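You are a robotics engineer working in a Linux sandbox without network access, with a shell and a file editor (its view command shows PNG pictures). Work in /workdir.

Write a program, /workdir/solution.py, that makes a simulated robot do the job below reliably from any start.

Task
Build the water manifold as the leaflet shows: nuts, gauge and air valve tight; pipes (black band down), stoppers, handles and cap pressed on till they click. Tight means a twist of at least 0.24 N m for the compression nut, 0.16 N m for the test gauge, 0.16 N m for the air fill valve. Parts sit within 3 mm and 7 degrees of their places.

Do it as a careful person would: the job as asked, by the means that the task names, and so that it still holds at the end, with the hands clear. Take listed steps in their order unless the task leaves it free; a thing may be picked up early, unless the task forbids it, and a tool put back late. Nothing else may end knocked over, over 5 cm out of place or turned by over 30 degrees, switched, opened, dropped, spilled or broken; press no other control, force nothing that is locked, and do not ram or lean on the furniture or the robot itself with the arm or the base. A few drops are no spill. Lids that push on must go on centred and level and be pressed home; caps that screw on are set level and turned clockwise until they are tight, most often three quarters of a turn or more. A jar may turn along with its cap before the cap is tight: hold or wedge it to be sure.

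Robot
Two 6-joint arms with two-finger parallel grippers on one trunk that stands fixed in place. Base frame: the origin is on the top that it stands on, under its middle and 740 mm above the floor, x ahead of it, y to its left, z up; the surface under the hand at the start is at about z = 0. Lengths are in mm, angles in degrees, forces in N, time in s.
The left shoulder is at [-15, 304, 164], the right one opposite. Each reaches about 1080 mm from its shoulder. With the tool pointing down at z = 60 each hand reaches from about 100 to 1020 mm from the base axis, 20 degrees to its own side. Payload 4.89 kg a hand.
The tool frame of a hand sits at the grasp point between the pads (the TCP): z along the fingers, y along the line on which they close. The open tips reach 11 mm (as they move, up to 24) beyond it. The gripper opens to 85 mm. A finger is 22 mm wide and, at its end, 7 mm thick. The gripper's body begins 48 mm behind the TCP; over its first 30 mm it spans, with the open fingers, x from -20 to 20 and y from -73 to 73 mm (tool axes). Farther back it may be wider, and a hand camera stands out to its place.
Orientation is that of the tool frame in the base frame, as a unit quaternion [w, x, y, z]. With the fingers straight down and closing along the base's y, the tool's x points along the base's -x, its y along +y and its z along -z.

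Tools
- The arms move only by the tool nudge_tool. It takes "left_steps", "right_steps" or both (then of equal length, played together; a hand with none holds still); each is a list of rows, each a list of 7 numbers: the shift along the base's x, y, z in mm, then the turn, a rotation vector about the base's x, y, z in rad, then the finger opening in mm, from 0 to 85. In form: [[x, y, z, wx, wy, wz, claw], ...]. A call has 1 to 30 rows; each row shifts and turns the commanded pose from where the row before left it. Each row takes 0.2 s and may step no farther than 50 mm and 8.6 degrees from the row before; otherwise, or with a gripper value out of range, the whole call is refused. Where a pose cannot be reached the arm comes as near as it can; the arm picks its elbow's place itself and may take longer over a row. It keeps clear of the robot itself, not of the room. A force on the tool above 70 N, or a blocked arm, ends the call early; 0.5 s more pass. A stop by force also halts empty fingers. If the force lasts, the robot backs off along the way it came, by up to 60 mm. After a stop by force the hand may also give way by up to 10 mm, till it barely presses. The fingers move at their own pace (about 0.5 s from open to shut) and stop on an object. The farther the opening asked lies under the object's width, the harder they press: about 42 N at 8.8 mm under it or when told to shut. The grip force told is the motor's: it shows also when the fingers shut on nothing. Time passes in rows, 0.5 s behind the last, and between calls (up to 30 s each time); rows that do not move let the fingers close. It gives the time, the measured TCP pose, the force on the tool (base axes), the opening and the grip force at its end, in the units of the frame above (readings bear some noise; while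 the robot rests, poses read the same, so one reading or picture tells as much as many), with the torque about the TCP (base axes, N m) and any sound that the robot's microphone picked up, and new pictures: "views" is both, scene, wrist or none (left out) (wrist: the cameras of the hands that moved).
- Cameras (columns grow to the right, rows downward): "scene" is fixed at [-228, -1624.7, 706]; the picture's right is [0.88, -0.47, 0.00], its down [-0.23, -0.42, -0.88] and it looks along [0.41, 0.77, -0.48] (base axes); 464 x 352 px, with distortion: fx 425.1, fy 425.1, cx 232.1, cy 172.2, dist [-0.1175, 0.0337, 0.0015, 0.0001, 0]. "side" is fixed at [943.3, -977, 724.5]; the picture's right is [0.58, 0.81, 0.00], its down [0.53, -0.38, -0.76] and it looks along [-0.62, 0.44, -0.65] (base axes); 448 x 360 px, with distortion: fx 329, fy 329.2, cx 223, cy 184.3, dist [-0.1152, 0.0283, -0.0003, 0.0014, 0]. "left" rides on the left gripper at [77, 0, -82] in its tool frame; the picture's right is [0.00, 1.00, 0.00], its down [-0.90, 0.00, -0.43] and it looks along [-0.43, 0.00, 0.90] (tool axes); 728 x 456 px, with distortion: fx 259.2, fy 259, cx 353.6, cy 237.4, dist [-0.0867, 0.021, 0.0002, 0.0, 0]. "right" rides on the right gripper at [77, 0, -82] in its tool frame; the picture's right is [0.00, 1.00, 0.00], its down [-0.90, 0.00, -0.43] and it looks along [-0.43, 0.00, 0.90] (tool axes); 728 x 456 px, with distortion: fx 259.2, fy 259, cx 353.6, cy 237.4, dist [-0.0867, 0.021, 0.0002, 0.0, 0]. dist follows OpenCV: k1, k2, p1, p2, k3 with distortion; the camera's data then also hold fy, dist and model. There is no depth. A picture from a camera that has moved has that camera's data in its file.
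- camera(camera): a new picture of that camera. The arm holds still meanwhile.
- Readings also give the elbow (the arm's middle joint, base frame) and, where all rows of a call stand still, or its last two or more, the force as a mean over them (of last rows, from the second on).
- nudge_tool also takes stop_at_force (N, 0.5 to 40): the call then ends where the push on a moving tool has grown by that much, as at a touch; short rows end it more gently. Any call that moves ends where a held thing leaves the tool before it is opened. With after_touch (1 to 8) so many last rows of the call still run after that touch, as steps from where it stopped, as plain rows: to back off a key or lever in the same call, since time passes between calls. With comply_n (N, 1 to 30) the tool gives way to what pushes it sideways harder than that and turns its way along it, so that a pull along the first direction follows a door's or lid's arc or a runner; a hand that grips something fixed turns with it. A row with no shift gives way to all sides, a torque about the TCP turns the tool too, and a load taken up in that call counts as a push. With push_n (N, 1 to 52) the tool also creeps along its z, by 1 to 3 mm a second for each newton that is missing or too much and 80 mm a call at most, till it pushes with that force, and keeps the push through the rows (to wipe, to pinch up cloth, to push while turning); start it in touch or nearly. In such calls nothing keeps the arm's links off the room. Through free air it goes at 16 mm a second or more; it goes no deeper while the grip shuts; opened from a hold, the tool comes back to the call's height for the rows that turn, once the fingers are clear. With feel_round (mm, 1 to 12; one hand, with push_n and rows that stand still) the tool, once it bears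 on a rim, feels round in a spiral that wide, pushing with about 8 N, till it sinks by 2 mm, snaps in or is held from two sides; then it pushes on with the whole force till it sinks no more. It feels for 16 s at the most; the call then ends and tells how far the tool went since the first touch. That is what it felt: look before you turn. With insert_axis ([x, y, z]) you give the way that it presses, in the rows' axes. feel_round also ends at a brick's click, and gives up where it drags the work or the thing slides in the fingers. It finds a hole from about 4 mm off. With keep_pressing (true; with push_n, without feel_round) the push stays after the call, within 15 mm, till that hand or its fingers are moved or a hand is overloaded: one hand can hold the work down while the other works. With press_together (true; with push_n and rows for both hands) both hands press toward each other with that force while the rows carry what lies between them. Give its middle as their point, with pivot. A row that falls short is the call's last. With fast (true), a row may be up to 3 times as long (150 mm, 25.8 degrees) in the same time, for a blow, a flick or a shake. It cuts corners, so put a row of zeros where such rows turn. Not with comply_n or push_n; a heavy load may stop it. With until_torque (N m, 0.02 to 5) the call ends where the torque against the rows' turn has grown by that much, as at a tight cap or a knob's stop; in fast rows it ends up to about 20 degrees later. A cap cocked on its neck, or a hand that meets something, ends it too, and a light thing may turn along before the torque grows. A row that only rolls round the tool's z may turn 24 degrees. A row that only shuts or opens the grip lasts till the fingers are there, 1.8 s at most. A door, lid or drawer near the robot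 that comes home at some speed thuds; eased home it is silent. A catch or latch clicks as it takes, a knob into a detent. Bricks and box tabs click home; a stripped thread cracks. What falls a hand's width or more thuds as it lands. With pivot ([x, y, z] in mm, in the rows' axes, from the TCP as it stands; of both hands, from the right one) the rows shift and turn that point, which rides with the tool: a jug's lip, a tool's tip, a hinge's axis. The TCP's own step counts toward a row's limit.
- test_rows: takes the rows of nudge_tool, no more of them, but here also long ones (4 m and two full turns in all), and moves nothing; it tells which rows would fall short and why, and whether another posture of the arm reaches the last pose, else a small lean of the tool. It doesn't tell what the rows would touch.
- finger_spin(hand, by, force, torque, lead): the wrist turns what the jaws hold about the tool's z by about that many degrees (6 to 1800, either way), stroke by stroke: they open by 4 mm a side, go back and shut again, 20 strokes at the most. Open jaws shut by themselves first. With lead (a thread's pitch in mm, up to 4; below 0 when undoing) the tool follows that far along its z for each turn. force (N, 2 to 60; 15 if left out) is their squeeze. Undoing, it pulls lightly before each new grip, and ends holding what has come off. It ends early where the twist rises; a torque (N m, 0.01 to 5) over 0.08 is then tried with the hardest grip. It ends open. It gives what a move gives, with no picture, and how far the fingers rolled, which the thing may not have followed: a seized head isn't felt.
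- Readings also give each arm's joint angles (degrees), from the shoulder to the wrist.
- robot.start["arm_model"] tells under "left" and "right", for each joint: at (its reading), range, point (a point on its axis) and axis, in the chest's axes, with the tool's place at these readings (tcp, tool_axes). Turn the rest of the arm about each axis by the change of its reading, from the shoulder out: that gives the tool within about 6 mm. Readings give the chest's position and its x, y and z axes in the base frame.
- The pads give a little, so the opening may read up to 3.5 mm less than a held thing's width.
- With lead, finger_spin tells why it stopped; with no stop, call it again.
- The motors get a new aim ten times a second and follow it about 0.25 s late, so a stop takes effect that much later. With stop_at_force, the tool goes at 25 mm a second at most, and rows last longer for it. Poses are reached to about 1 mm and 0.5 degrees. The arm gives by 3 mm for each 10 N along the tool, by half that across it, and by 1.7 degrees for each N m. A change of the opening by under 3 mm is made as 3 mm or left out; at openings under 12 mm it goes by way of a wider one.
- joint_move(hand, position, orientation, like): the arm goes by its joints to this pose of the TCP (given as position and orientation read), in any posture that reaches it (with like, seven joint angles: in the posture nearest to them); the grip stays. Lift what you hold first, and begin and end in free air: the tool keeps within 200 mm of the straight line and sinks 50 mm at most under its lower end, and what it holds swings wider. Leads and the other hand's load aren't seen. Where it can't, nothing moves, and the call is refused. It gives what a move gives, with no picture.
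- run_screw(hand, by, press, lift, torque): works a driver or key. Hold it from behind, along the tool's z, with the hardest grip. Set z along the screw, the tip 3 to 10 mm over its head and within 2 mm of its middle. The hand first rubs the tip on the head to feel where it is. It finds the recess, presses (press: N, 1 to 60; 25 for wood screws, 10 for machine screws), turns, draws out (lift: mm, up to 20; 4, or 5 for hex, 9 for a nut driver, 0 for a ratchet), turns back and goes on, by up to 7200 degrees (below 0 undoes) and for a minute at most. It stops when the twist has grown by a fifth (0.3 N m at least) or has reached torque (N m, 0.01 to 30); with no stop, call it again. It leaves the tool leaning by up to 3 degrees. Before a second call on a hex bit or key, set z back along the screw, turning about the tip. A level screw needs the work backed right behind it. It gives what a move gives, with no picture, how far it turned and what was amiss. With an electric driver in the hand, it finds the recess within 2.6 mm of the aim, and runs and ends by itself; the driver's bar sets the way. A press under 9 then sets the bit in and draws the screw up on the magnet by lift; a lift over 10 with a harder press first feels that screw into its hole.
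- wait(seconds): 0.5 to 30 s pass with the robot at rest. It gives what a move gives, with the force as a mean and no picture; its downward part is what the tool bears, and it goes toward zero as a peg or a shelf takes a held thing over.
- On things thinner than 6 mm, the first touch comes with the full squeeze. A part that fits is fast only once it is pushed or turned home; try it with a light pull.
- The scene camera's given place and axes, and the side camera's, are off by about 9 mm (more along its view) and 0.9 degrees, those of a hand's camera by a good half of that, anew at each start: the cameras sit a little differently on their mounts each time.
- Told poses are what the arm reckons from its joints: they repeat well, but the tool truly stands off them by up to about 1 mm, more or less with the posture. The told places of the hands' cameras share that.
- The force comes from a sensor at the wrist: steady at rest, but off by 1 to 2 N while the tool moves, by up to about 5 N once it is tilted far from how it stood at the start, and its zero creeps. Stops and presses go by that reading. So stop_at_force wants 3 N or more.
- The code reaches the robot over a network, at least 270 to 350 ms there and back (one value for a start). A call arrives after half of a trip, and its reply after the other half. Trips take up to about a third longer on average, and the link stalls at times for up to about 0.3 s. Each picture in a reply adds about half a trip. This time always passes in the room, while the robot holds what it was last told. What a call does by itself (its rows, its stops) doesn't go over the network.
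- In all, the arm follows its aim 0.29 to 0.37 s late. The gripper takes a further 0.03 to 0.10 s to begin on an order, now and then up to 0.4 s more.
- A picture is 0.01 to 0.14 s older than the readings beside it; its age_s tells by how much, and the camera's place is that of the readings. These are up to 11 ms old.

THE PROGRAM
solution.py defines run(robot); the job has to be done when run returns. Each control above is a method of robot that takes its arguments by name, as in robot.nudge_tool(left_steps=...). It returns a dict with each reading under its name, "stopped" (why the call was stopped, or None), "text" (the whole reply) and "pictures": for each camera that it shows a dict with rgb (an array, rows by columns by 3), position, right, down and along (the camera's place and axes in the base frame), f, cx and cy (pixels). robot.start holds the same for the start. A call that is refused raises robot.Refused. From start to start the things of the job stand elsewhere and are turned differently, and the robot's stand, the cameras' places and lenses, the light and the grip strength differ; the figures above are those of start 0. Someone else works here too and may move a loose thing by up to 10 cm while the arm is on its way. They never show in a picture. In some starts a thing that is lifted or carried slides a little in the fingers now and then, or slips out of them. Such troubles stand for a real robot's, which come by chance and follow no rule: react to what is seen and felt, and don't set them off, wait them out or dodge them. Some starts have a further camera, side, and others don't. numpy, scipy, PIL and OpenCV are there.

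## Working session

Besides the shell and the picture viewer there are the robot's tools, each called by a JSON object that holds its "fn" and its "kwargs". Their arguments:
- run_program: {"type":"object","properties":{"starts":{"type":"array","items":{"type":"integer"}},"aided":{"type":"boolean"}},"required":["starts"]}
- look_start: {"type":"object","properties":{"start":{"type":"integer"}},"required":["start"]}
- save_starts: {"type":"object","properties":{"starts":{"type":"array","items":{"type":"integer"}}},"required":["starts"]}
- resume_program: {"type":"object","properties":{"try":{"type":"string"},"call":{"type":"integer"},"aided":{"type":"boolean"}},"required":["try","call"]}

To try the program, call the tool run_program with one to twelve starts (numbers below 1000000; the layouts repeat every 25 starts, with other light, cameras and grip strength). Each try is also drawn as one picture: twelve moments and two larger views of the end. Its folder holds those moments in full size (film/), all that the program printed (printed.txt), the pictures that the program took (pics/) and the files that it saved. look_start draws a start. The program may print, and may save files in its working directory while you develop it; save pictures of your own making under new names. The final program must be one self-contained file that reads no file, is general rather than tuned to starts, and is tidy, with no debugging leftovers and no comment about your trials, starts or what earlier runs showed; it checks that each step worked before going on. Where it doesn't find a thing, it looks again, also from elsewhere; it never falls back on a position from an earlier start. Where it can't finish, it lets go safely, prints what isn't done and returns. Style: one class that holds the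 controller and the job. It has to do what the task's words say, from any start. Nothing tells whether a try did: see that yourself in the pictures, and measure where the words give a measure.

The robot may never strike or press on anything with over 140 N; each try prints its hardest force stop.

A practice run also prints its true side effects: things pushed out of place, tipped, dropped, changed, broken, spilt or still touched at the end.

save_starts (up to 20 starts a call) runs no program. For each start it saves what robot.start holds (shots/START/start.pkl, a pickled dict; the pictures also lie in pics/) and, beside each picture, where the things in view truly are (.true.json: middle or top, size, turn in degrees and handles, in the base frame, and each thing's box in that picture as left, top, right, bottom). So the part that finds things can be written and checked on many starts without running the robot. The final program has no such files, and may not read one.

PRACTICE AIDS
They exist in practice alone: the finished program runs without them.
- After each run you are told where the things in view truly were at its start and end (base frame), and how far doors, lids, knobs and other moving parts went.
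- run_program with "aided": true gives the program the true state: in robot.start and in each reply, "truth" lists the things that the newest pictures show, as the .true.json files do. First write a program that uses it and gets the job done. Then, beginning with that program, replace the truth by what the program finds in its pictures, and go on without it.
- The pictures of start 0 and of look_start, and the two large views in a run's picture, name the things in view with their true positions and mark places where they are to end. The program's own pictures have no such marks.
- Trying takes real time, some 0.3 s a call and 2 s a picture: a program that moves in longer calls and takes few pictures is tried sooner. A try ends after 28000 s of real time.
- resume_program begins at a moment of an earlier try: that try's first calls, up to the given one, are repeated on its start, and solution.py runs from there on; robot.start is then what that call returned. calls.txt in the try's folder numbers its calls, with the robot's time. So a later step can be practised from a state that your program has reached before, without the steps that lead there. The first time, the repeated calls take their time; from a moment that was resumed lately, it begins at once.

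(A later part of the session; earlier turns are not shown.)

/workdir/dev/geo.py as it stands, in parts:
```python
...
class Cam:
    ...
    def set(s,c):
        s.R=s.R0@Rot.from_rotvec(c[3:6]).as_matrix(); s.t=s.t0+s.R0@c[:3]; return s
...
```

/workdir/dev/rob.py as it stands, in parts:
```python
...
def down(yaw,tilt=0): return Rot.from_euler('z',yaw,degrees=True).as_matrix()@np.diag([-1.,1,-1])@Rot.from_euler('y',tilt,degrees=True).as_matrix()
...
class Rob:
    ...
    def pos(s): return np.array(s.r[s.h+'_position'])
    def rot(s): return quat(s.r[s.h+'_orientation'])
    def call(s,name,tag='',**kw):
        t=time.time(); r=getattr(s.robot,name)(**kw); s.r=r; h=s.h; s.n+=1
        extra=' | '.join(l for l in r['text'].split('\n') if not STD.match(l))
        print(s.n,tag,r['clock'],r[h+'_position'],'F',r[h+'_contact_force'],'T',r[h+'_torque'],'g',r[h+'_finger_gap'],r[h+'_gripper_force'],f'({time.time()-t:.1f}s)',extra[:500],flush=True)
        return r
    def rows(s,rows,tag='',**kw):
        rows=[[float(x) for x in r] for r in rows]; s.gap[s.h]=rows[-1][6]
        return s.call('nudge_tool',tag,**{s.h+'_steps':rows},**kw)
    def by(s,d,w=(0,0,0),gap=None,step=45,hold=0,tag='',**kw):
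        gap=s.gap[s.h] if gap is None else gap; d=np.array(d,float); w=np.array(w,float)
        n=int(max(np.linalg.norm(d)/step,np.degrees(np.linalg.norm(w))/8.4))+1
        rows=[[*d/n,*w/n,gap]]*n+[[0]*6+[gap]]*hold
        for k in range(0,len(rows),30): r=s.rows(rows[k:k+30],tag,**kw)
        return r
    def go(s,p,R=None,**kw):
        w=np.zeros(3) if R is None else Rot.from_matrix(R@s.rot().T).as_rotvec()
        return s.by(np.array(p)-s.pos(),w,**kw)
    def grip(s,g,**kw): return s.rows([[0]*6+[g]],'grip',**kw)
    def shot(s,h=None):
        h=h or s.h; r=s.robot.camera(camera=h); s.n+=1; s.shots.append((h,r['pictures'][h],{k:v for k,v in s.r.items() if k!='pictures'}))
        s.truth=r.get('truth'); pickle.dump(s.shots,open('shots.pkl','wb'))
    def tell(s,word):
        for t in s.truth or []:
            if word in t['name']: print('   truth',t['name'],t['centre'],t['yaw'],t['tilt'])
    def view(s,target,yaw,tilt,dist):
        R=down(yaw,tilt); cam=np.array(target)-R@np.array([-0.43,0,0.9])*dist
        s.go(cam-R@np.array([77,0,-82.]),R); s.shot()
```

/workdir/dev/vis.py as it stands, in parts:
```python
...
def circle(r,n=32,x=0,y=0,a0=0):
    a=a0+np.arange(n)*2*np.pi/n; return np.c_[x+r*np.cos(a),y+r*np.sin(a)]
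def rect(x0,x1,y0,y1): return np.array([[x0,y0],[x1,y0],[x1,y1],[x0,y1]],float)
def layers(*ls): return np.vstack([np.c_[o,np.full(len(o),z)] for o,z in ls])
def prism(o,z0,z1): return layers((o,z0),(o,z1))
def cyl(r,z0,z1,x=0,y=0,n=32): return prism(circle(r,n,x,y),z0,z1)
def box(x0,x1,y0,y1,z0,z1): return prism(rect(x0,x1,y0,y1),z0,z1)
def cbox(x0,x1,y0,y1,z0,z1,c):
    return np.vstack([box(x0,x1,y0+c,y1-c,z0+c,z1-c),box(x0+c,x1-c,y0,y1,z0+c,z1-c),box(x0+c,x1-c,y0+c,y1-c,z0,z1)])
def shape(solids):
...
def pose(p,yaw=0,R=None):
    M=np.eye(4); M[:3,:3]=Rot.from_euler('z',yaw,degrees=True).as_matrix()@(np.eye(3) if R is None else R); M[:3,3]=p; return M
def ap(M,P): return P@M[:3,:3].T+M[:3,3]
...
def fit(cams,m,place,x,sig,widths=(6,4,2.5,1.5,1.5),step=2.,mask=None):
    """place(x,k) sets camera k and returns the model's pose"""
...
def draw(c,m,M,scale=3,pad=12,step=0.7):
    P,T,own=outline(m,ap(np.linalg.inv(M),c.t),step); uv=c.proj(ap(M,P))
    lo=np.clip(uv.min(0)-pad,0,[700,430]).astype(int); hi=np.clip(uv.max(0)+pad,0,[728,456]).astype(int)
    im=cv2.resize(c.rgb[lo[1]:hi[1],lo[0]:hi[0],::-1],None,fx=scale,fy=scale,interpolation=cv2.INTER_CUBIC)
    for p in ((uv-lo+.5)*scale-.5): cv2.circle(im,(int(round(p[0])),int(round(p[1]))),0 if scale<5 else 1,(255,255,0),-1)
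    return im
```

View /workdir/tmp/a.png

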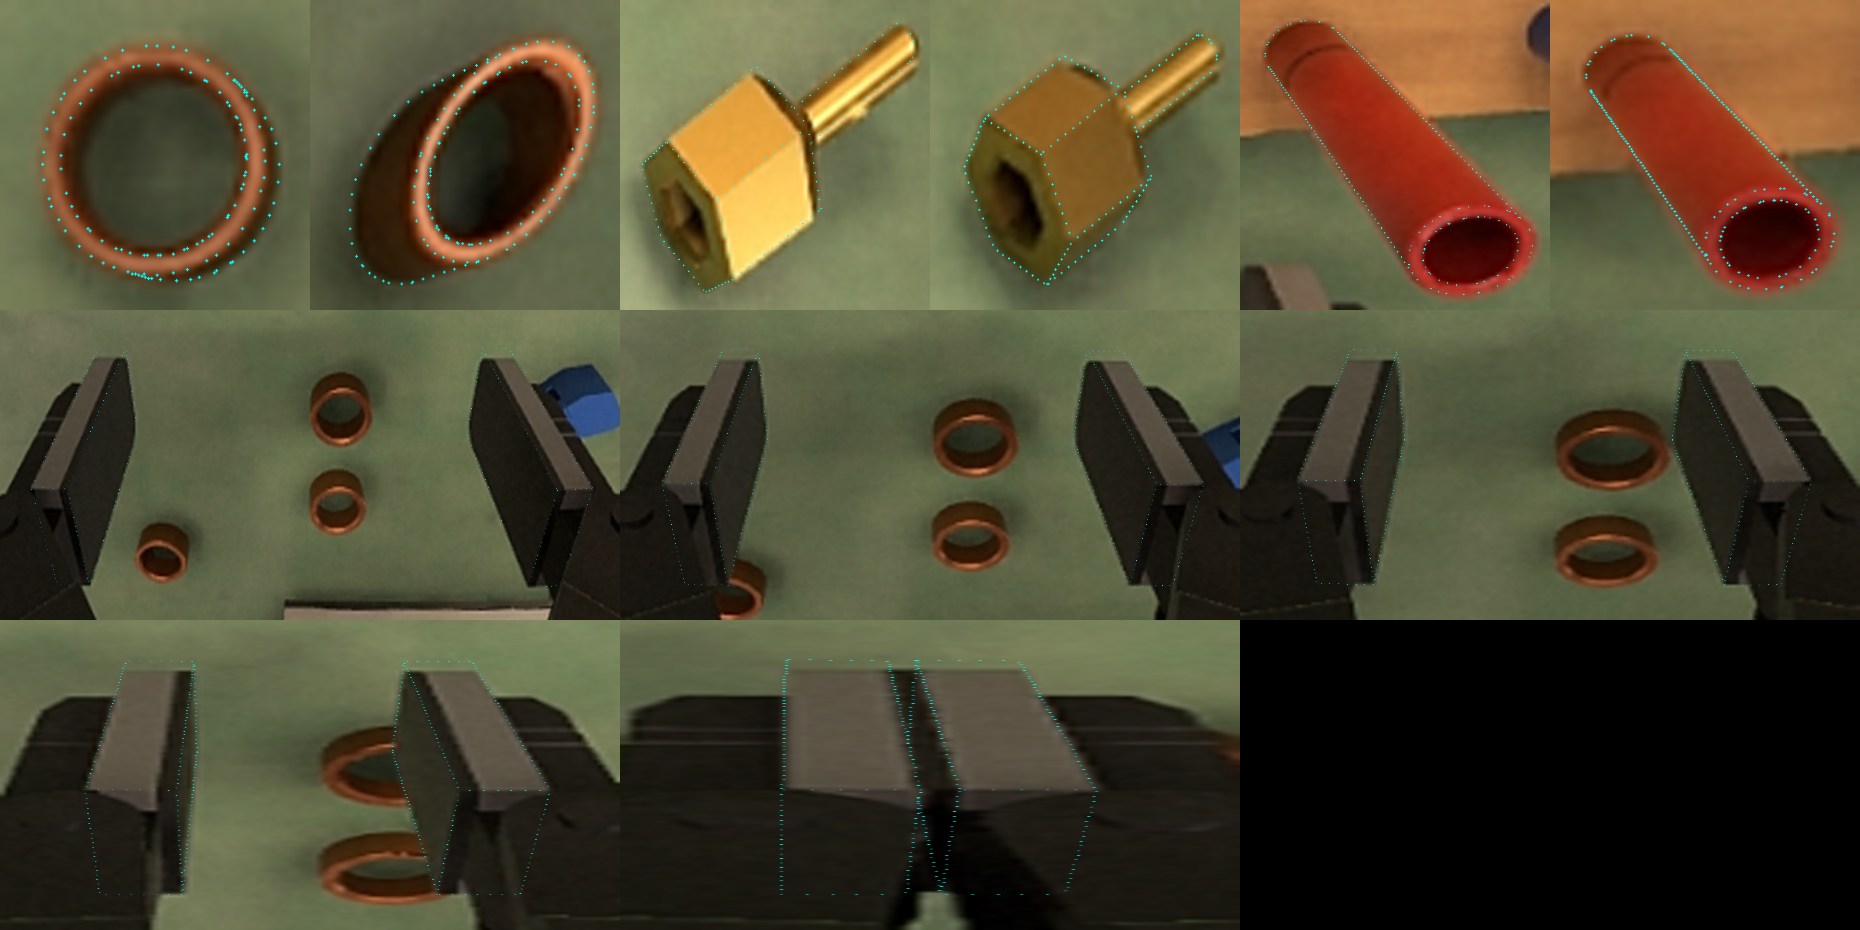

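```bash
cd /workdir; cat > dev/parts.py <<'E'
from vis import *
def manifold():
    S=[box(-170,170,-57.5,57.5,0,18.2),cbox(-152,152,-3.5,28.5,18.2,51,3)]
    for x in (-65,0,65):
        S+=[cyl(11.5,51,68,x,12.5),layers((circle(5.25,32,x,12.5),68),(circle(5.25,32,x,12.5),82),(circle(3.7,32,x,12.5),84)),cbox(x-12,x+12,-43.4,-3.5,18.2,45.2,2.8),
            layers((rect(x-4.75,x+4.75,-34.85,-30.15),45.2),(rect(x-4.75,x+4.75,-34.85,-30.15),56.7),(rect(x-4.75,x+4.75,-33.65,-31.35),58.2))]
    S+=[cyl(6.35,51,63,-130,12.5),cyl(6.35,51,62,135,12.5)]
    for x in (-100,100): S+=[box(x-6,x+6,-5,30,18.2,52.7),box(x-6,x+6,-19.3,44.3,18.2,20)]
    return shape(S)
def ex(poly): return np.array([[x,y,z] for x,z in poly for y in (-7,7)],float)
SH=dict(manifold=manifold(),ring=shape([cyl(10.7,0,9.4),cyl(8.9,9.4,9.5)]),nut=shape([cyl(16.7,0,21.7),cyl(8.9,21.7,21.8)]),cap=shape([cyl(7.5,0,14.2)]),
 gauge=shape([cyl(12.5,0,21.5),cyl(25.4,21.5,37.5),cyl(25.9,37.5,43.3),cyl(23.1,43.3,43.4)]),pipe=shape([cyl(7.5,0,90),cyl(5.7,90,90.1)]),
 stopper=shape([layers((circle(3.5),0),(circle(5),1.5),(circle(5),14)),cyl(10.1,14,27)]),
 handle=shape([ex([(-5.5,0),(5.5,0),(5.5,15.2),(-5.5,15.2)])]+[ex([(s*5.5,0),(s*12,0),(s*21,5),(s*21,19.3),(s*5.5,15.2)]) for s in(-1,1)]),
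 valve=shape([prism(circle(13.3,6,a0=np.pi/6),0,16.8),layers((circle(10),16.8),(circle(3.1),20)),cyl(3.1,20,41.3)]))
LIE=Rot.from_euler('x',90,degrees=True).as_matrix()
def tip(g): return np.sqrt(57.15**2-(g/2-6.5)**2)-32.5
E
cat > dev/exp.py <<'E'
from rob import *; from parts import *; import os,sheet
inv=np.linalg.inv
def Rz(a): return Rot.from_euler('z',a,degrees=True).as_matrix()
class X(Rob):
    corr=np.zeros(6)
    def T(s): return pose(s.pos(),0,s.rot())
    def cam(s): s.shot(); return Cam(s.shots[-1][1],s.corr)
    def goT(s,T,up=0,**kw): return s.go(T[:3,3]+[0,0,up],T[:3,:3],**kw)
    def calib(s):
        cams=[]
        for t,yaw,tilt,d in (([278,-40,40],0,20,240),([278,60,40],0,0,200),([278,10,40],85,0,230),([278,-20,40],160,-5,200)):
            s.view(t,yaw,tilt,d); cams.append(Cam(s.shots[-1][1]))
        def place(x,k): cams[k].set(np.r_[x[3:6],np.radians(x[6:9])]); return pose([x[0],x[1],0],x[2])
        x,q,_=fit(cams,SH['manifold'],place,np.r_[278,10,-90,np.zeros(6)],[5,5,2,4,4,4,.5,.5,.5],widths=(14,12,10,8,6,4,3,2,1.5,1.5),step=5)
        s.corr=np.r_[x[3:6],np.radians(x[6:9])]; s.M=pose([x[0],x[1],0],x[2]); print('calib',np.round(x,2),q); pickle.dump((s.corr,s.M),open(f'/workdir/tmp/cal{s.start}.pkl','wb'))
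    def locate(s,kind,P,c=None,widths=(6,4,3,2,1.5,1.2)):
        c=c or s.cam(); place=lambda x,k: pose([P[0,3]+x[0],P[1,3]+x[1],P[2,3]],x[2],P[:3,:3])
        x,q,_=fit([c],SH[kind],place,[0,0,0],[4,4,10],widths=widths,step=0.8 if kind!='manifold' else 4,mask=300); Q=place(x,0)
        print('   locate',kind,np.round(x,2),round(q,2)); cv2.imwrite(f'loc{s.n}_{kind}.png',draw(c,SH[kind],Q,4)); return Q
    def pick(s,kind,P,G,gap,look=55,sq=0):
        """G: function giving the tool pose from the part pose"""
        T=G(P); s.go([*s.pos()[:2],max(s.pos()[2],200)]) if s.pos()[2]<190 else 0
        s.go([*T[:2,3],200],T[:3,:3],gap=gap); s.goT(T,look); P=s.locate(kind,P); T=G(P); s.goT(T); s.grip(sq)
        H=inv(s.T())@P; H[1,3]=0; print('   held',np.round(H[:3,3],1)); return H
    def carry(s,H,goal,R,up=4,off=(0,0,0),z=200):
        p=np.array(goal)+off-R@H[:3,3]; s.go([*s.pos()[:2],z]); s.go([*p[:2],max(z,p[2]+up)],R); s.go(p+[0,0,up],R); return p
    def fine(s,p,R):
        for _ in range(3):
            if np.linalg.norm((s.pos()-p)[:2])<0.45: break
            s.go([*p[:2],s.pos()[2]],R)
    def feel(s,n,w=3,**kw): return s.rows([[0]*6+[s.gap[s.h]]],'feel',push_n=n,feel_round=w,**kw)
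    def at(s,x,y,z): return ap(s.M,np.array([x,y,z],float))
    def pipe(s,name,x,off=(0,0,0)):
        P=pose([*{'white':(477,171),'red':(471,221),'blue':(466,271)}[name],8])
        H=s.pick('pipe',P,lambda P:pose(P[:3,3]+[0,0,44],0,down(0)),35,look=80)
        s.carry(H,s.at(x,12.5,84),down(0),off=off,z=215); s.shot(); s.feel(50); s.shot(); s.tell(name+' pex'); s.grip(30); s.by([0,0,90])
    def ring(s,p,x):
        H=s.pick('ring',pose([*p,0]),lambda P:pose(P[:3,3]+[0,0,26],0,down(90)),34,sq=14)
        p=s.carry(H,s.at(x,12.5,158),down(90),z=215); s.fine(p,down(90)); s.shot(); s.go([*p[:2],115],step=4,stop_at_force=4,tag='ring down'); s.grip(32); s.shot(); s.tell('ring'); s.by([0,0,90])
    def nut(s,p,x):
        H=s.pick('nut',pose([*p,0]),lambda P:pose(P[:3,3]+[0,0,33],0,down(90)),48)
        p=s.carry(H,s.at(x,12.5,158),down(90),z=225); s.fine(p,down(90)); s.shot(); s.go([*p[:2],113],step=4,stop_at_force=4,tag='nut down'); s.grip(42); s.shot(); s.tell('nut'); s.by([0,0,90])
    def push(s,p,yaw):
        s.go(np.array(p)+[0,0,24.3+25],down(yaw),gap=0); s.go(np.array(p)+[0,0,24.3+3],down(yaw)); s.rows([[0]*7]*8,'push',push_n=52); s.shot(); s.by([0,0,50])
def lying(x,y,yaw,h,mid): return pose([x,y,h],yaw,LIE)@pose([0,0,-mid])
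def leaning(P,at,lean,side,x0,depth,g):
    """tool pose leaning towards the part's top; side=1: camera above at the pick"""
    up=P[:3,2]; z=-np.cos(np.radians(lean))*np.array([0,0,1.])-np.sin(np.radians(lean))*up
    y=np.cross([0,0,1.],up)*side; R=np.array([np.cross(y,z),y,z]).T
    low=np.sign(-R[2,0]) or 1
    return pose(ap(P,np.array(at,float))-R@[low*x0,0,tip(g)-depth],0,R)
E
cat > solution.py <<'E'
import sys; sys.path.insert(0,'/workdir/dev')
from exp import *
def run(robot):
    n=int(os.getcwd().split('start')[-1]); sys.stdout=open('log.txt','w')
    b=X(robot,'left'); b.start=n; b.go([420,560,330],down(0)); b.h='right'; b.go([400,-144,290],down(0)); b.calib(); k=n//25
    def strokes(x,az0,sweep,count,zc=82):
        for i in range(count):
            R=Rz(az0)@down(0,-27); C=b.at(x,12.5,zc); p=C-R@[3,0,15]
            if i==0: b.go([*(p-R[:,2]*60)[:2],220],R,gap=42); b.go(p-R[:,2]*60,R); b.go(p,R,step=5,stop_at_force=6); b.shot()
            b.grip(0); b.by([0,0,0],[0,0,-np.radians(sweep)],pivot=list(map(float,C-b.pos())),until_torque=0.4,tag='turn',step=45,comply_n=5); b.shot(); b.tell('nut')
            b.grip(42); t=[t for t in b.truth if 'nut' in t['name'] and t['centre'][2]>50]
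            w=Rot.from_matrix(R@b.rot().T).as_rotvec(); C2=b.at(x,12.5,t[0]['centre'][2]+4 if t else zc)
            b.by(C2-(b.pos()+b.rot()@[3,0,15]),w,pivot=list(map(float,b.rot()@[3,0,15]))); zc=C2[2]
    if k==0:
        b.pipe('white',0); b.pipe('red',-65,(1.5,0,0)); b.pipe('blue',65,(0,3,0)); b.ring((420,-244),0); b.nut((227,-336),0)
    if k==1:
        b.pipe('blue',65); b.ring((420,-244),65); b.nut((227,-336),65); strokes(65,60,100,6)
    if k==2:
        H=b.pick('gauge',pose([358,-413.5,0]),lambda P:pose(P[:3,3]+[0,0,40],0,down(0)),75,look=80)
        p=b.carry(H,b.at(135,12.5,62),down(0)); b.fine(p,down(0)); b.shot(); b.feel(10); b.shot()
        for i in range(3):
            r=b.call('finger_spin',hand='right',by=720,force=20,torque=0.25,lead=1.5); b.shot()
            if 'twist' in r['text'] or 'tight' in r['text']: break
    if k==3:
        b.pipe('white',0); P=lying(453.5,62.5,17+90,10.1,13.5)
        c=b.cam(); 
        P=lying(453.5,62.5,17+90,10.1,13.5) if lying(0,0,107,0,0)[0,2]<0 else lying(453.5,62.5,17-90,10.1,13.5)
        H=b.pick('stopper',P,lambda P:leaning(P,[0,0,20.5],40,1 if np.cross(np.cross([0,0,1],P[:3,2]),-P[:3,2])[2]>0 else -1,4,5,20),34)
        b.shot(); b.by([0,0,200]); U=b.rot()@H[:3,2]; w=np.cross(U,[0,0,1]); R=Rot.from_rotvec(w/np.linalg.norm(w)*np.arccos(U[2])).as_matrix()@b.rot()
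        az=np.degrees(np.arctan2(-R[1,2],-R[0,2])); R=Rz(-75-az)@R
        b.go([330,-60,260],R); p=b.carry(H,b.at(0,12.5,158),R,z=260); b.fine(p,R); b.shot(); b.tell('stopper'); b.feel(25,insert_axis=[0,0,-1]); b.shot(); b.tell('stopper')
        b.grip(34); b.by(-R[:,2]*30+[0,0,40]); b.shot(); b.tell('stopper'); b.go(b.at(0,12.5,260),down(0)); b.push(b.at(0,12.5,176),0); b.shot(); b.tell('stopper')
    if k==4:
        P=lying(435.5,10,-97,7,9.5)
        H=b.pick('handle',P,lambda P:leaning(P,[0,0,13],45,1 if np.cross(np.cross([0,0,1],P[:3,2]),-P[:3,2])[2]>0 else -1,4,1,42),56)
        b.shot(); b.by([0,0,200]); U=b.rot()@H[:3,2]; w=np.cross(U,[0,0,1]); R=Rot.from_rotvec(w/np.linalg.norm(w)*np.arccos(U[2])).as_matrix()@b.rot()
        az=np.degrees(np.arctan2(-R[1,2],-R[0,2])); R=Rz(-80-az)@R
        p=b.carry(H,[420,-70,0],R,up=6); b.shot(); b.by([0,0,-9],step=1.5,stop_at_force=3); P=b.T()@H; b.grip(54); b.by([0,0,60]); b.shot(); b.tell('red valve')
        P=pose([*P[:2,3],0],np.degrees(np.arctan2(P[1,0],P[0,0])))
        def G(P): a=np.degrees(np.arctan2(P[1,0],P[0,0])); return pose(P[:3,3]+[0,0,26.5],0,down((a+45)%180-45))
        H=b.pick('handle',P,G,30); R=down(90); p=b.carry(H,b.at(-65,-32.5,58.2),R); b.fine(p,R); b.shot(); b.tell('red valve'); b.feel(40); b.shot(); b.tell('red valve')
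        b.grip(26); b.by([0,0,40]); b.push(b.at(-65,-32.5,68),90); b.shot(); b.tell('red valve')
    if k==5:
        P=lying(145.3,183.6,-142.8,11.7,14)
        H=b.pick('valve',P,lambda P:leaning(P,[0,0,9],0,-1 if np.cross([0,0,1],P[:3,2])[1]<0 else 1,0,9,23),40)
        b.by([0,0,180]); U=b.rot()@H[:3,2]; R=Rz(-90-np.degrees(np.arctan2(U[1],U[0])))@b.rot(); print(np.round(R,2))
        p=b.carry(H,[400,-60,11.7],R,up=5); b.by([0,0,-8],step=1.5,stop_at_force=3); P=b.T()@H; P[2,3]=11.7; b.grip(36); b.by([0,0,60])
        H=b.pick('valve',P,lambda P:leaning(P,[0,0,11],45,1 if np.cross(np.cross([0,0,1],P[:3,2]),-P[:3,2])[2]>0 else -1,0,3,23),40)
        b.shot(); b.by([0,0,120]); U=b.rot()@H[:3,2]; w=np.cross(U,[0,0,1]); R=Rot.from_rotvec(w/np.linalg.norm(w)*np.arccos(U[2])).as_matrix()@b.rot()
        p=b.carry(H,[400,-100,0],R,up=6,z=130); b.shot(); b.by([0,0,-9],step=1.5,stop_at_force=3); P=b.T()@H; b.grip(38); b.by([0,0,60]); b.shot()
        P=pose([*P[:2,3],0],np.degrees(np.arctan2(P[1,0],P[0,0])))
        def G(P): a=np.degrees(np.arctan2(P[1,0],P[0,0]))+90; return pose(P[:3,3]+[0,0,27],0,down((a+30)%60-30))
        H=b.pick('valve',P,G,40); R=down(0); p=b.carry(H,b.at(-130,12.5,63),R); b.fine(p,R); b.shot(); b.feel(10); b.shot()
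        for i in range(3):
            r=b.call('finger_spin',hand='right',by=720,force=20,torque=0.25,lead=1.5); b.shot()
            if 'twist' in r['text'] or 'tight' in r['text']: break
        b.gap['right']=36; b.by([0,0,80]); b.shot()
        H=b.pick('cap',pose([205,240.3,0]),lambda P:pose(P[:3,3]+[0,0,27],0,down(0)),30); p=b.carry(H,b.at(-130,12.5,96),R); b.fine(p,R); b.shot(); b.feel(35); b.shot(); b.grip(28); b.by([0,0,50]); b.shot()
    sys.stdout.flush()
E
```

```text
(no output)
```

{"fn": "run_program", "kwargs": {"starts": [1,26,51,76,101,126], "aided": true}}

```text
start 1: the program ran to its end; ended at 142 s after 80 calls; force stops 0; side effects: none; picture: runs/007_start1/film.png
truly, at the start (base frame, mm): water manifold middle [278.0, 10.0, 42.0], turned -90.0 degrees; compression ring middle [486.0, -316.0, 5.0], turned -98.0 degrees; compression ring middle [420.0, -244.0, 5.0], turned -83.0 degrees; compression ring middle [459.0, -243.0, 5.0], turned 112.0 degrees; red pex pipe middle [471.0, 221.0, 53.0], turned -83.0 degrees; compression nut middle [130.0, -91.0, 11.0], turned -138.0 degrees; pipe stopper middle [160.0, 71.0, 11.0], turned 48.0 degrees; red valve handle middle [436.0, 11.0, 7.0], turned -97.0 degrees; white pex pipe middle [477.0, 171.0, 53.0], turned -83.0 degrees; compression nut middle [86.0, -153.0, 11.0], turned 15.0 degrees; pipe stopper middle [136.0, 276.0, 11.0], turned 22.0 degrees; white valve handle middle [128.0, -12.0, 7.0], turned 59.0 degrees; blue pex pipe middle [466.0, 271.0, 53.0], turned -83.0 degrees; compression nut middle [227.0, -336.0, 11.0], turned -5.0 degrees; pipe stopper middle [454.0, 63.0, 11.0], turned 17.0 degrees; blue valve handle middle [423.0, -166.0, 7.0],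 turned 127.0 degrees
truly, at the end (base frame, mm): water manifold middle [278.0, 10.0, 42.0], turned -90.0 degrees; compression ring middle [486.0, -316.0, 5.0], turned -98.0 degrees; compression ring middle [289.0, 10.0, 73.0], turned -94.0 degrees; compression ring middle [459.0, -243.0, 5.0], turned 112.0 degrees; red pex pipe middle [290.0, 75.0, 113.0], turned -90.0 degrees; compression nut middle [130.0, -91.0, 11.0], turned -138.0 degrees; pipe stopper middle [160.0, 71.0, 11.0], turned 48.0 degrees; red valve handle middle [436.0, 11.0, 7.0], turned -97.0 degrees; white pex pipe middle [290.0, 10.0, 113.0], turned -90.0 degrees; compression nut middle [86.0, -153.0, 11.0], turned 15.0 degrees; pipe stopper middle [136.0, 276.0, 11.0], turned 22.0 degrees; white valve handle middle [128.0, -12.0, 7.0], turned 59.0 degrees; blue pex pipe middle [290.0, -55.0, 113.0], turned -90.0 degrees; compression nut middle [227.0, -336.0, 11.0], turned -5.0 degrees; pipe stopper middle [454.0, 63.0, 11.0], turned 17.0 degrees; blue valve handle middle [423.0, -166.0, 7.0], turned 127.0 degrees

start 26: the program ran to its end; ended at 171 s after 85 calls; force stops 1, the hardest at 70 N; side effects: none; picture: runs/007_start26/film.png
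truly, at the start (base frame, mm): water manifold middle [278.0, 10.0, 42.0], turned -90.0 degrees; compression ring middle [486.0, -316.0, 5.0], turned -98.0 degrees; compression ring middle [420.0, -244.0, 5.0], turned -83.0 degrees; compression ring middle [459.0, -243.0, 5.0], turned 112.0 degrees; red pex pipe middle [471.0, 221.0, 53.0], turned -83.0 degrees; compression nut middle [130.0, -91.0, 11.0], turned -138.0 degrees; pipe stopper middle [160.0, 71.0, 11.0], turned 48.0 degrees; red valve handle middle [436.0, 11.0, 7.0], turned -97.0 degrees; white pex pipe middle [477.0, 171.0, 53.0], turned -83.0 degrees; compression nut middle [86.0, -153.0, 11.0], turned 15.0 degrees; pipe stopper middle [136.0, 276.0, 11.0], turned 22.0 degrees; white valve handle middle [128.0, -12.0, 7.0], turned 59.0 degrees; blue pex pipe middle [466.0, 271.0, 53.0], turned -83.0 degrees; compression nut middle [227.0, -336.0, 11.0], turned -5.0 degrees; pipe stopper middle [454.0, 63.0, 11.0], turned 17.0 degrees; blue valve handle middle [423.0, -166.0, 7.0], turned 127.0 degrees
truly, at the end (base frame, mm): water manifold middle [277.0, 10.0, 42.0], turned -90.0 degrees; compression ring middle [486.0, -316.0, 5.0], turned -98.0 degrees; compression ring middle [289.0, -55.0, 73.0], turned 97.0 degrees; compression ring middle [459.0, -243.0, 5.0], turned 112.0 degrees; red pex pipe middle [471.0, 221.0, 53.0], turned -83.0 degrees; compression nut middle [130.0, -91.0, 11.0], turned -138.0 degrees; pipe stopper middle [160.0, 71.0, 11.0], turned 48.0 degrees; red valve handle middle [436.0, 11.0, 7.0], turned -97.0 degrees; white pex pipe middle [477.0, 171.0, 53.0], turned -83.0 degrees; compression nut middle [86.0, -153.0, 11.0], turned 15.0 degrees; pipe stopper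 middle [136.0, 276.0, 11.0], turned 22.0 degrees; white valve handle middle [128.0, -12.0, 7.0], turned 59.0 degrees; blue pex pipe middle [289.0, -55.0, 113.0], turned -87.0 degrees; compression nut middle [227.0, -336.0, 11.0], turned -5.0 degrees; pipe stopper middle [454.0, 63.0, 11.0], turned 17.0 degrees; blue valve handle middle [423.0, -166.0, 7.0], turned 127.0 degrees

start 51: the program ran to its end; ended at 139 s after 27 calls; force stops 0; side effects: none; picture: runs/007_start51/film.png
truly, at the start (base frame, mm): water manifold middle [278.0, 10.0, 42.0], turned -90.0 degrees; compression ring middle [486.0, -316.0, 5.0], turned -98.0 degrees; compression ring middle [420.0, -244.0, 5.0], turned -83.0 degrees; compression ring middle [459.0, -243.0, 5.0], turned 112.0 degrees; red pex pipe middle [471.0, 221.0, 53.0], turned -83.0 degrees; compression nut middle [130.0, -91.0, 11.0], turned -138.0 degrees; pipe stopper middle [160.0, 71.0, 11.0], turned 48.0 degrees; red valve handle middle [436.0, 11.0, 7.0], turned -97.0 degrees; white pex pipe middle [477.0, 172.0, 53.0], turned -83.0 degrees; compression nut middle [86.0, -153.0, 11.0], turned 15.0 degrees; pipe stopper middle [135.0, 276.0, 11.0], turned 22.0 degrees; white valve handle middle [128.0, -12.0, 7.0], turned 59.0 degrees; blue pex pipe middle [466.0, 271.0, 53.0], turned -83.0 degrees; compression nut middle [227.0, -336.0, 11.0], turned -5.0 degrees; pipe stopper middle [454.0, 63.0, 11.0], turned 18.0 degrees; blue valve handle middle [423.0, -165.0, 7.0], turned 127.0 degrees
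truly, at the end (base frame, mm): water manifold middle [275.0, 9.0, 42.0], turned -91.0 degrees; compression ring middle [486.0, -316.0, 5.0], turned -98.0 degrees; compression ring middle [420.0, -244.0, 5.0], turned -83.0 degrees; compression ring middle [459.0, -243.0, 5.0], turned 112.0 degrees; red pex pipe middle [471.0, 221.0, 53.0], turned -83.0 degrees; compression nut middle [130.0, -91.0, 11.0], turned -138.0 degrees; pipe stopper middle [160.0, 71.0, 11.0], turned 48.0 degrees; red valve handle middle [436.0, 11.0, 7.0], turned -97.0 degrees; white pex pipe middle [477.0, 172.0, 53.0], turned -83.0 degrees; compression nut middle [86.0, -153.0, 11.0], turned 15.0 degrees; pipe stopper middle [135.0, 276.0, 11.0], turned 22.0 degrees; white valve handle middle [128.0, -12.0, 7.0], turned 59.0 degrees; blue pex pipe middle [466.0, 271.0, 53.0], turned -83.0 degrees; compression nut middle [227.0, -336.0, 11.0], turned -5.0 degrees; pipe stopper middle [454.0, 63.0, 11.0], turned 18.0 degrees; blue valve handle middle [423.0, -165.0, 7.0], turned 127.0 degrees

start 76: the program ran to its end; ended at 94 s after 52 calls; force stops 0; side effects: none; picture: runs/007_start76/film.png
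truly, at the start (base frame, mm): water manifold middle [278.0, 10.0, 42.0], turned -90.0 degrees; compression ring middle [486.0, -316.0, 5.0], turned -98.0 degrees; compression ring middle [420.0, -244.0, 5.0], turned -83.0 degrees; compression ring middle [459.0, -243.0, 5.0], turned 112.0 degrees; red pex pipe middle [471.0, 221.0, 53.0], turned -83.0 degrees; compression nut middle [130.0, -91.0, 11.0], turned -138.0 degrees; pipe stopper middle [160.0, 71.0, 11.0], turned 48.0 degrees; red valve handle middle [436.0, 11.0, 7.0], turned -97.0 degrees; white pex pipe middle [477.0, 172.0, 53.0], turned -83.0 degrees; compression nut middle [86.0, -153.0, 11.0], turned 15.0 degrees; pipe stopper middle [135.0, 276.0, 11.0], turned 22.0 degrees; white valve handle middle [128.0, -12.0, 7.0], turned 59.0 degrees; blue pex pipe middle [466.0, 271.0, 53.0], turned -83.0 degrees; compression nut middle [227.0, -336.0, 11.0], turned -5.0 degrees; pipe stopper middle [454.0, 63.0, 11.0], turned 18.0 degrees; blue valve handle middle [423.0, -165.0, 7.0], turned 127.0 degrees
truly, at the end (base frame, mm): water manifold middle [278.0, 10.0, 42.0], turned -90.0 degrees; compression ring middle [486.0, -316.0, 5.0], turned -98.0 degrees; compression ring middle [420.0, -244.0, 5.0], turned -83.0 degrees; compression ring middle [459.0, -243.0, 5.0], turned 112.0 degrees; red pex pipe middle [469.0, 222.0, 53.0], turned -80.0 degrees; compression nut middle [130.0, -91.0, 11.0], turned -138.0 degrees; pipe stopper middle [160.0, 71.0, 11.0], turned 48.0 degrees; red valve handle middle [436.0, 11.0, 7.0], turned -97.0 degrees; white pex pipe middle [290.0, 10.0, 113.0], turned -90.0 degrees; compression nut middle [86.0, -153.0, 11.0], turned 15.0 degrees; pipe stopper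 middle [135.0, 276.0, 11.0], turned 22.0 degrees; white valve handle middle [128.0, -12.0, 7.0], turned 59.0 degrees; blue pex pipe middle [463.0, 272.0, 53.0], turned -80.0 degrees; compression nut middle [227.0, -336.0, 11.0], turned -5.0 degrees; pipe stopper middle [454.0, 63.0, 11.0], turned 18.0 degrees; blue valve handle middle [423.0, -165.0, 7.0], turned 127.0 degrees

start 101: the program ran to its end; ended at 91 s after 49 calls; force stops 0; side effects: none; picture: runs/007_start101/film.png
truly, at the start (base frame, mm): water manifold middle [278.0, 10.0, 42.0], turned -90.0 degrees; compression ring middle [486.0, -316.0, 5.0], turned -98.0 degrees; compression ring middle [420.0, -244.0, 5.0], turned -83.0 degrees; compression ring middle [459.0, -243.0, 5.0], turned 112.0 degrees; red pex pipe middle [471.0, 221.0, 53.0], turned -83.0 degrees; compression nut middle [130.0, -91.0, 11.0], turned -138.0 degrees; pipe stopper middle [160.0, 71.0, 11.0], turned 48.0 degrees; red valve handle middle [436.0, 11.0, 7.0], turned -97.0 degrees; white pex pipe middle [477.0, 172.0, 53.0], turned -83.0 degrees; compression nut middle [86.0, -153.0, 11.0], turned 15.0 degrees; pipe stopper middle [135.0, 276.0, 11.0], turned 22.0 degrees; white valve handle middle [128.0, -12.0, 7.0], turned 59.0 degrees; blue pex pipe middle [466.0, 271.0, 53.0], turned -83.0 degrees; compression nut middle [227.0, -336.0, 11.0], turned -5.0 degrees; pipe stopper middle [454.0, 63.0, 11.0], turned 18.0 degrees; blue valve handle middle [423.0, -165.0, 7.0], turned 127.0 degrees
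truly, at the end (base frame, mm): water manifold middle [277.0, 10.0, 42.0], turned -90.0 degrees; compression ring middle [486.0, -316.0, 5.0], turned -98.0 degrees; compression ring middle [420.0, -244.0, 5.0], turned -83.0 degrees; compression ring middle [459.0, -243.0, 5.0], turned 112.0 degrees; red pex pipe middle [471.0, 221.0, 53.0], turned -83.0 degrees; compression nut middle [130.0, -91.0, 11.0], turned -138.0 degrees; pipe stopper middle [160.0, 71.0, 11.0], turned 48.0 degrees; red valve handle middle [374.0, 48.0, 7.0], turned -137.0 degrees; white pex pipe middle [477.0, 172.0, 53.0], turned -83.0 degrees; compression nut middle [86.0, -153.0, 11.0], turned 15.0 degrees; pipe stopper middle [135.0, 276.0, 11.0], turned 22.0 degrees; white valve handle middle [128.0, -12.0, 7.0], turned 59.0 degrees; blue pex pipe middle [466.0, 271.0, 53.0], turned -83.0 degrees; compression nut middle [227.0, -336.0, 11.0], turned -5.0 degrees; pipe stopper middle [454.0, 63.0, 11.0], turned 18.0 degrees; blue valve handle middle [423.0, -165.0, 7.0], turned 127.0 degrees

start 126: the program ran to its end; ended at 127 s after 78 calls; force stops 0; side effects: none; picture: runs/007_start126/film.png
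truly, at the start (base frame, mm): water manifold middle [278.0, 10.0, 42.0], turned -90.0 degrees; compression ring middle [486.0, -316.0, 5.0], turned -98.0 degrees; compression ring middle [420.0, -244.0, 5.0], turned -83.0 degrees; compression ring middle [459.0, -243.0, 5.0], turned 112.0 degrees; red pex pipe middle [471.0, 221.0, 53.0], turned -83.0 degrees; compression nut middle [130.0, -91.0, 11.0], turned -138.0 degrees; pipe stopper middle [160.0, 71.0, 11.0], turned 48.0 degrees; red valve handle middle [436.0, 11.0, 7.0], turned -97.0 degrees; white pex pipe middle [477.0, 171.0, 53.0], turned -83.0 degrees; compression nut middle [86.0, -153.0, 11.0], turned 15.0 degrees; pipe stopper middle [136.0, 276.0, 11.0], turned 22.0 degrees; white valve handle middle [128.0, -12.0, 7.0], turned 59.0 degrees; blue pex pipe middle [466.0, 271.0, 53.0], turned -83.0 degrees; compression nut middle [227.0, -336.0, 11.0], turned -5.0 degrees; pipe stopper middle [454.0, 63.0, 11.0], turned 17.0 degrees; blue valve handle middle [423.0, -166.0, 7.0], turned 127.0 degrees
truly, at the end (base frame, mm): water manifold middle [278.0, 10.0, 42.0], turned -90.0 degrees; compression ring middle [486.0, -316.0, 5.0], turned -98.0 degrees; compression ring middle [420.0, -244.0, 5.0], turned -83.0 degrees; compression ring middle [459.0, -243.0, 5.0], turned 112.0 degrees; red pex pipe middle [471.0, 221.0, 53.0], turned -83.0 degrees; compression nut middle [130.0, -91.0, 11.0], turned -138.0 degrees; pipe stopper middle [160.0, 71.0, 11.0], turned 48.0 degrees; red valve handle middle [436.0, 11.0, 7.0], turned -97.0 degrees; white pex pipe middle [477.0, 171.0, 53.0], turned -83.0 degrees; compression nut middle [86.0, -153.0, 11.0], turned 15.0 degrees; pipe stopper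 middle [136.0, 276.0, 11.0], turned 22.0 degrees; white valve handle middle [128.0, -12.0, 7.0], turned 59.0 degrees; blue pex pipe middle [466.0, 271.0, 53.0], turned -83.0 degrees; compression nut middle [227.0, -336.0, 11.0], turned -5.0 degrees; pipe stopper middle [454.0, 63.0, 11.0], turned 17.0 degrees; blue valve handle middle [423.0, -166.0, 7.0], turned 127.0 degrees
```

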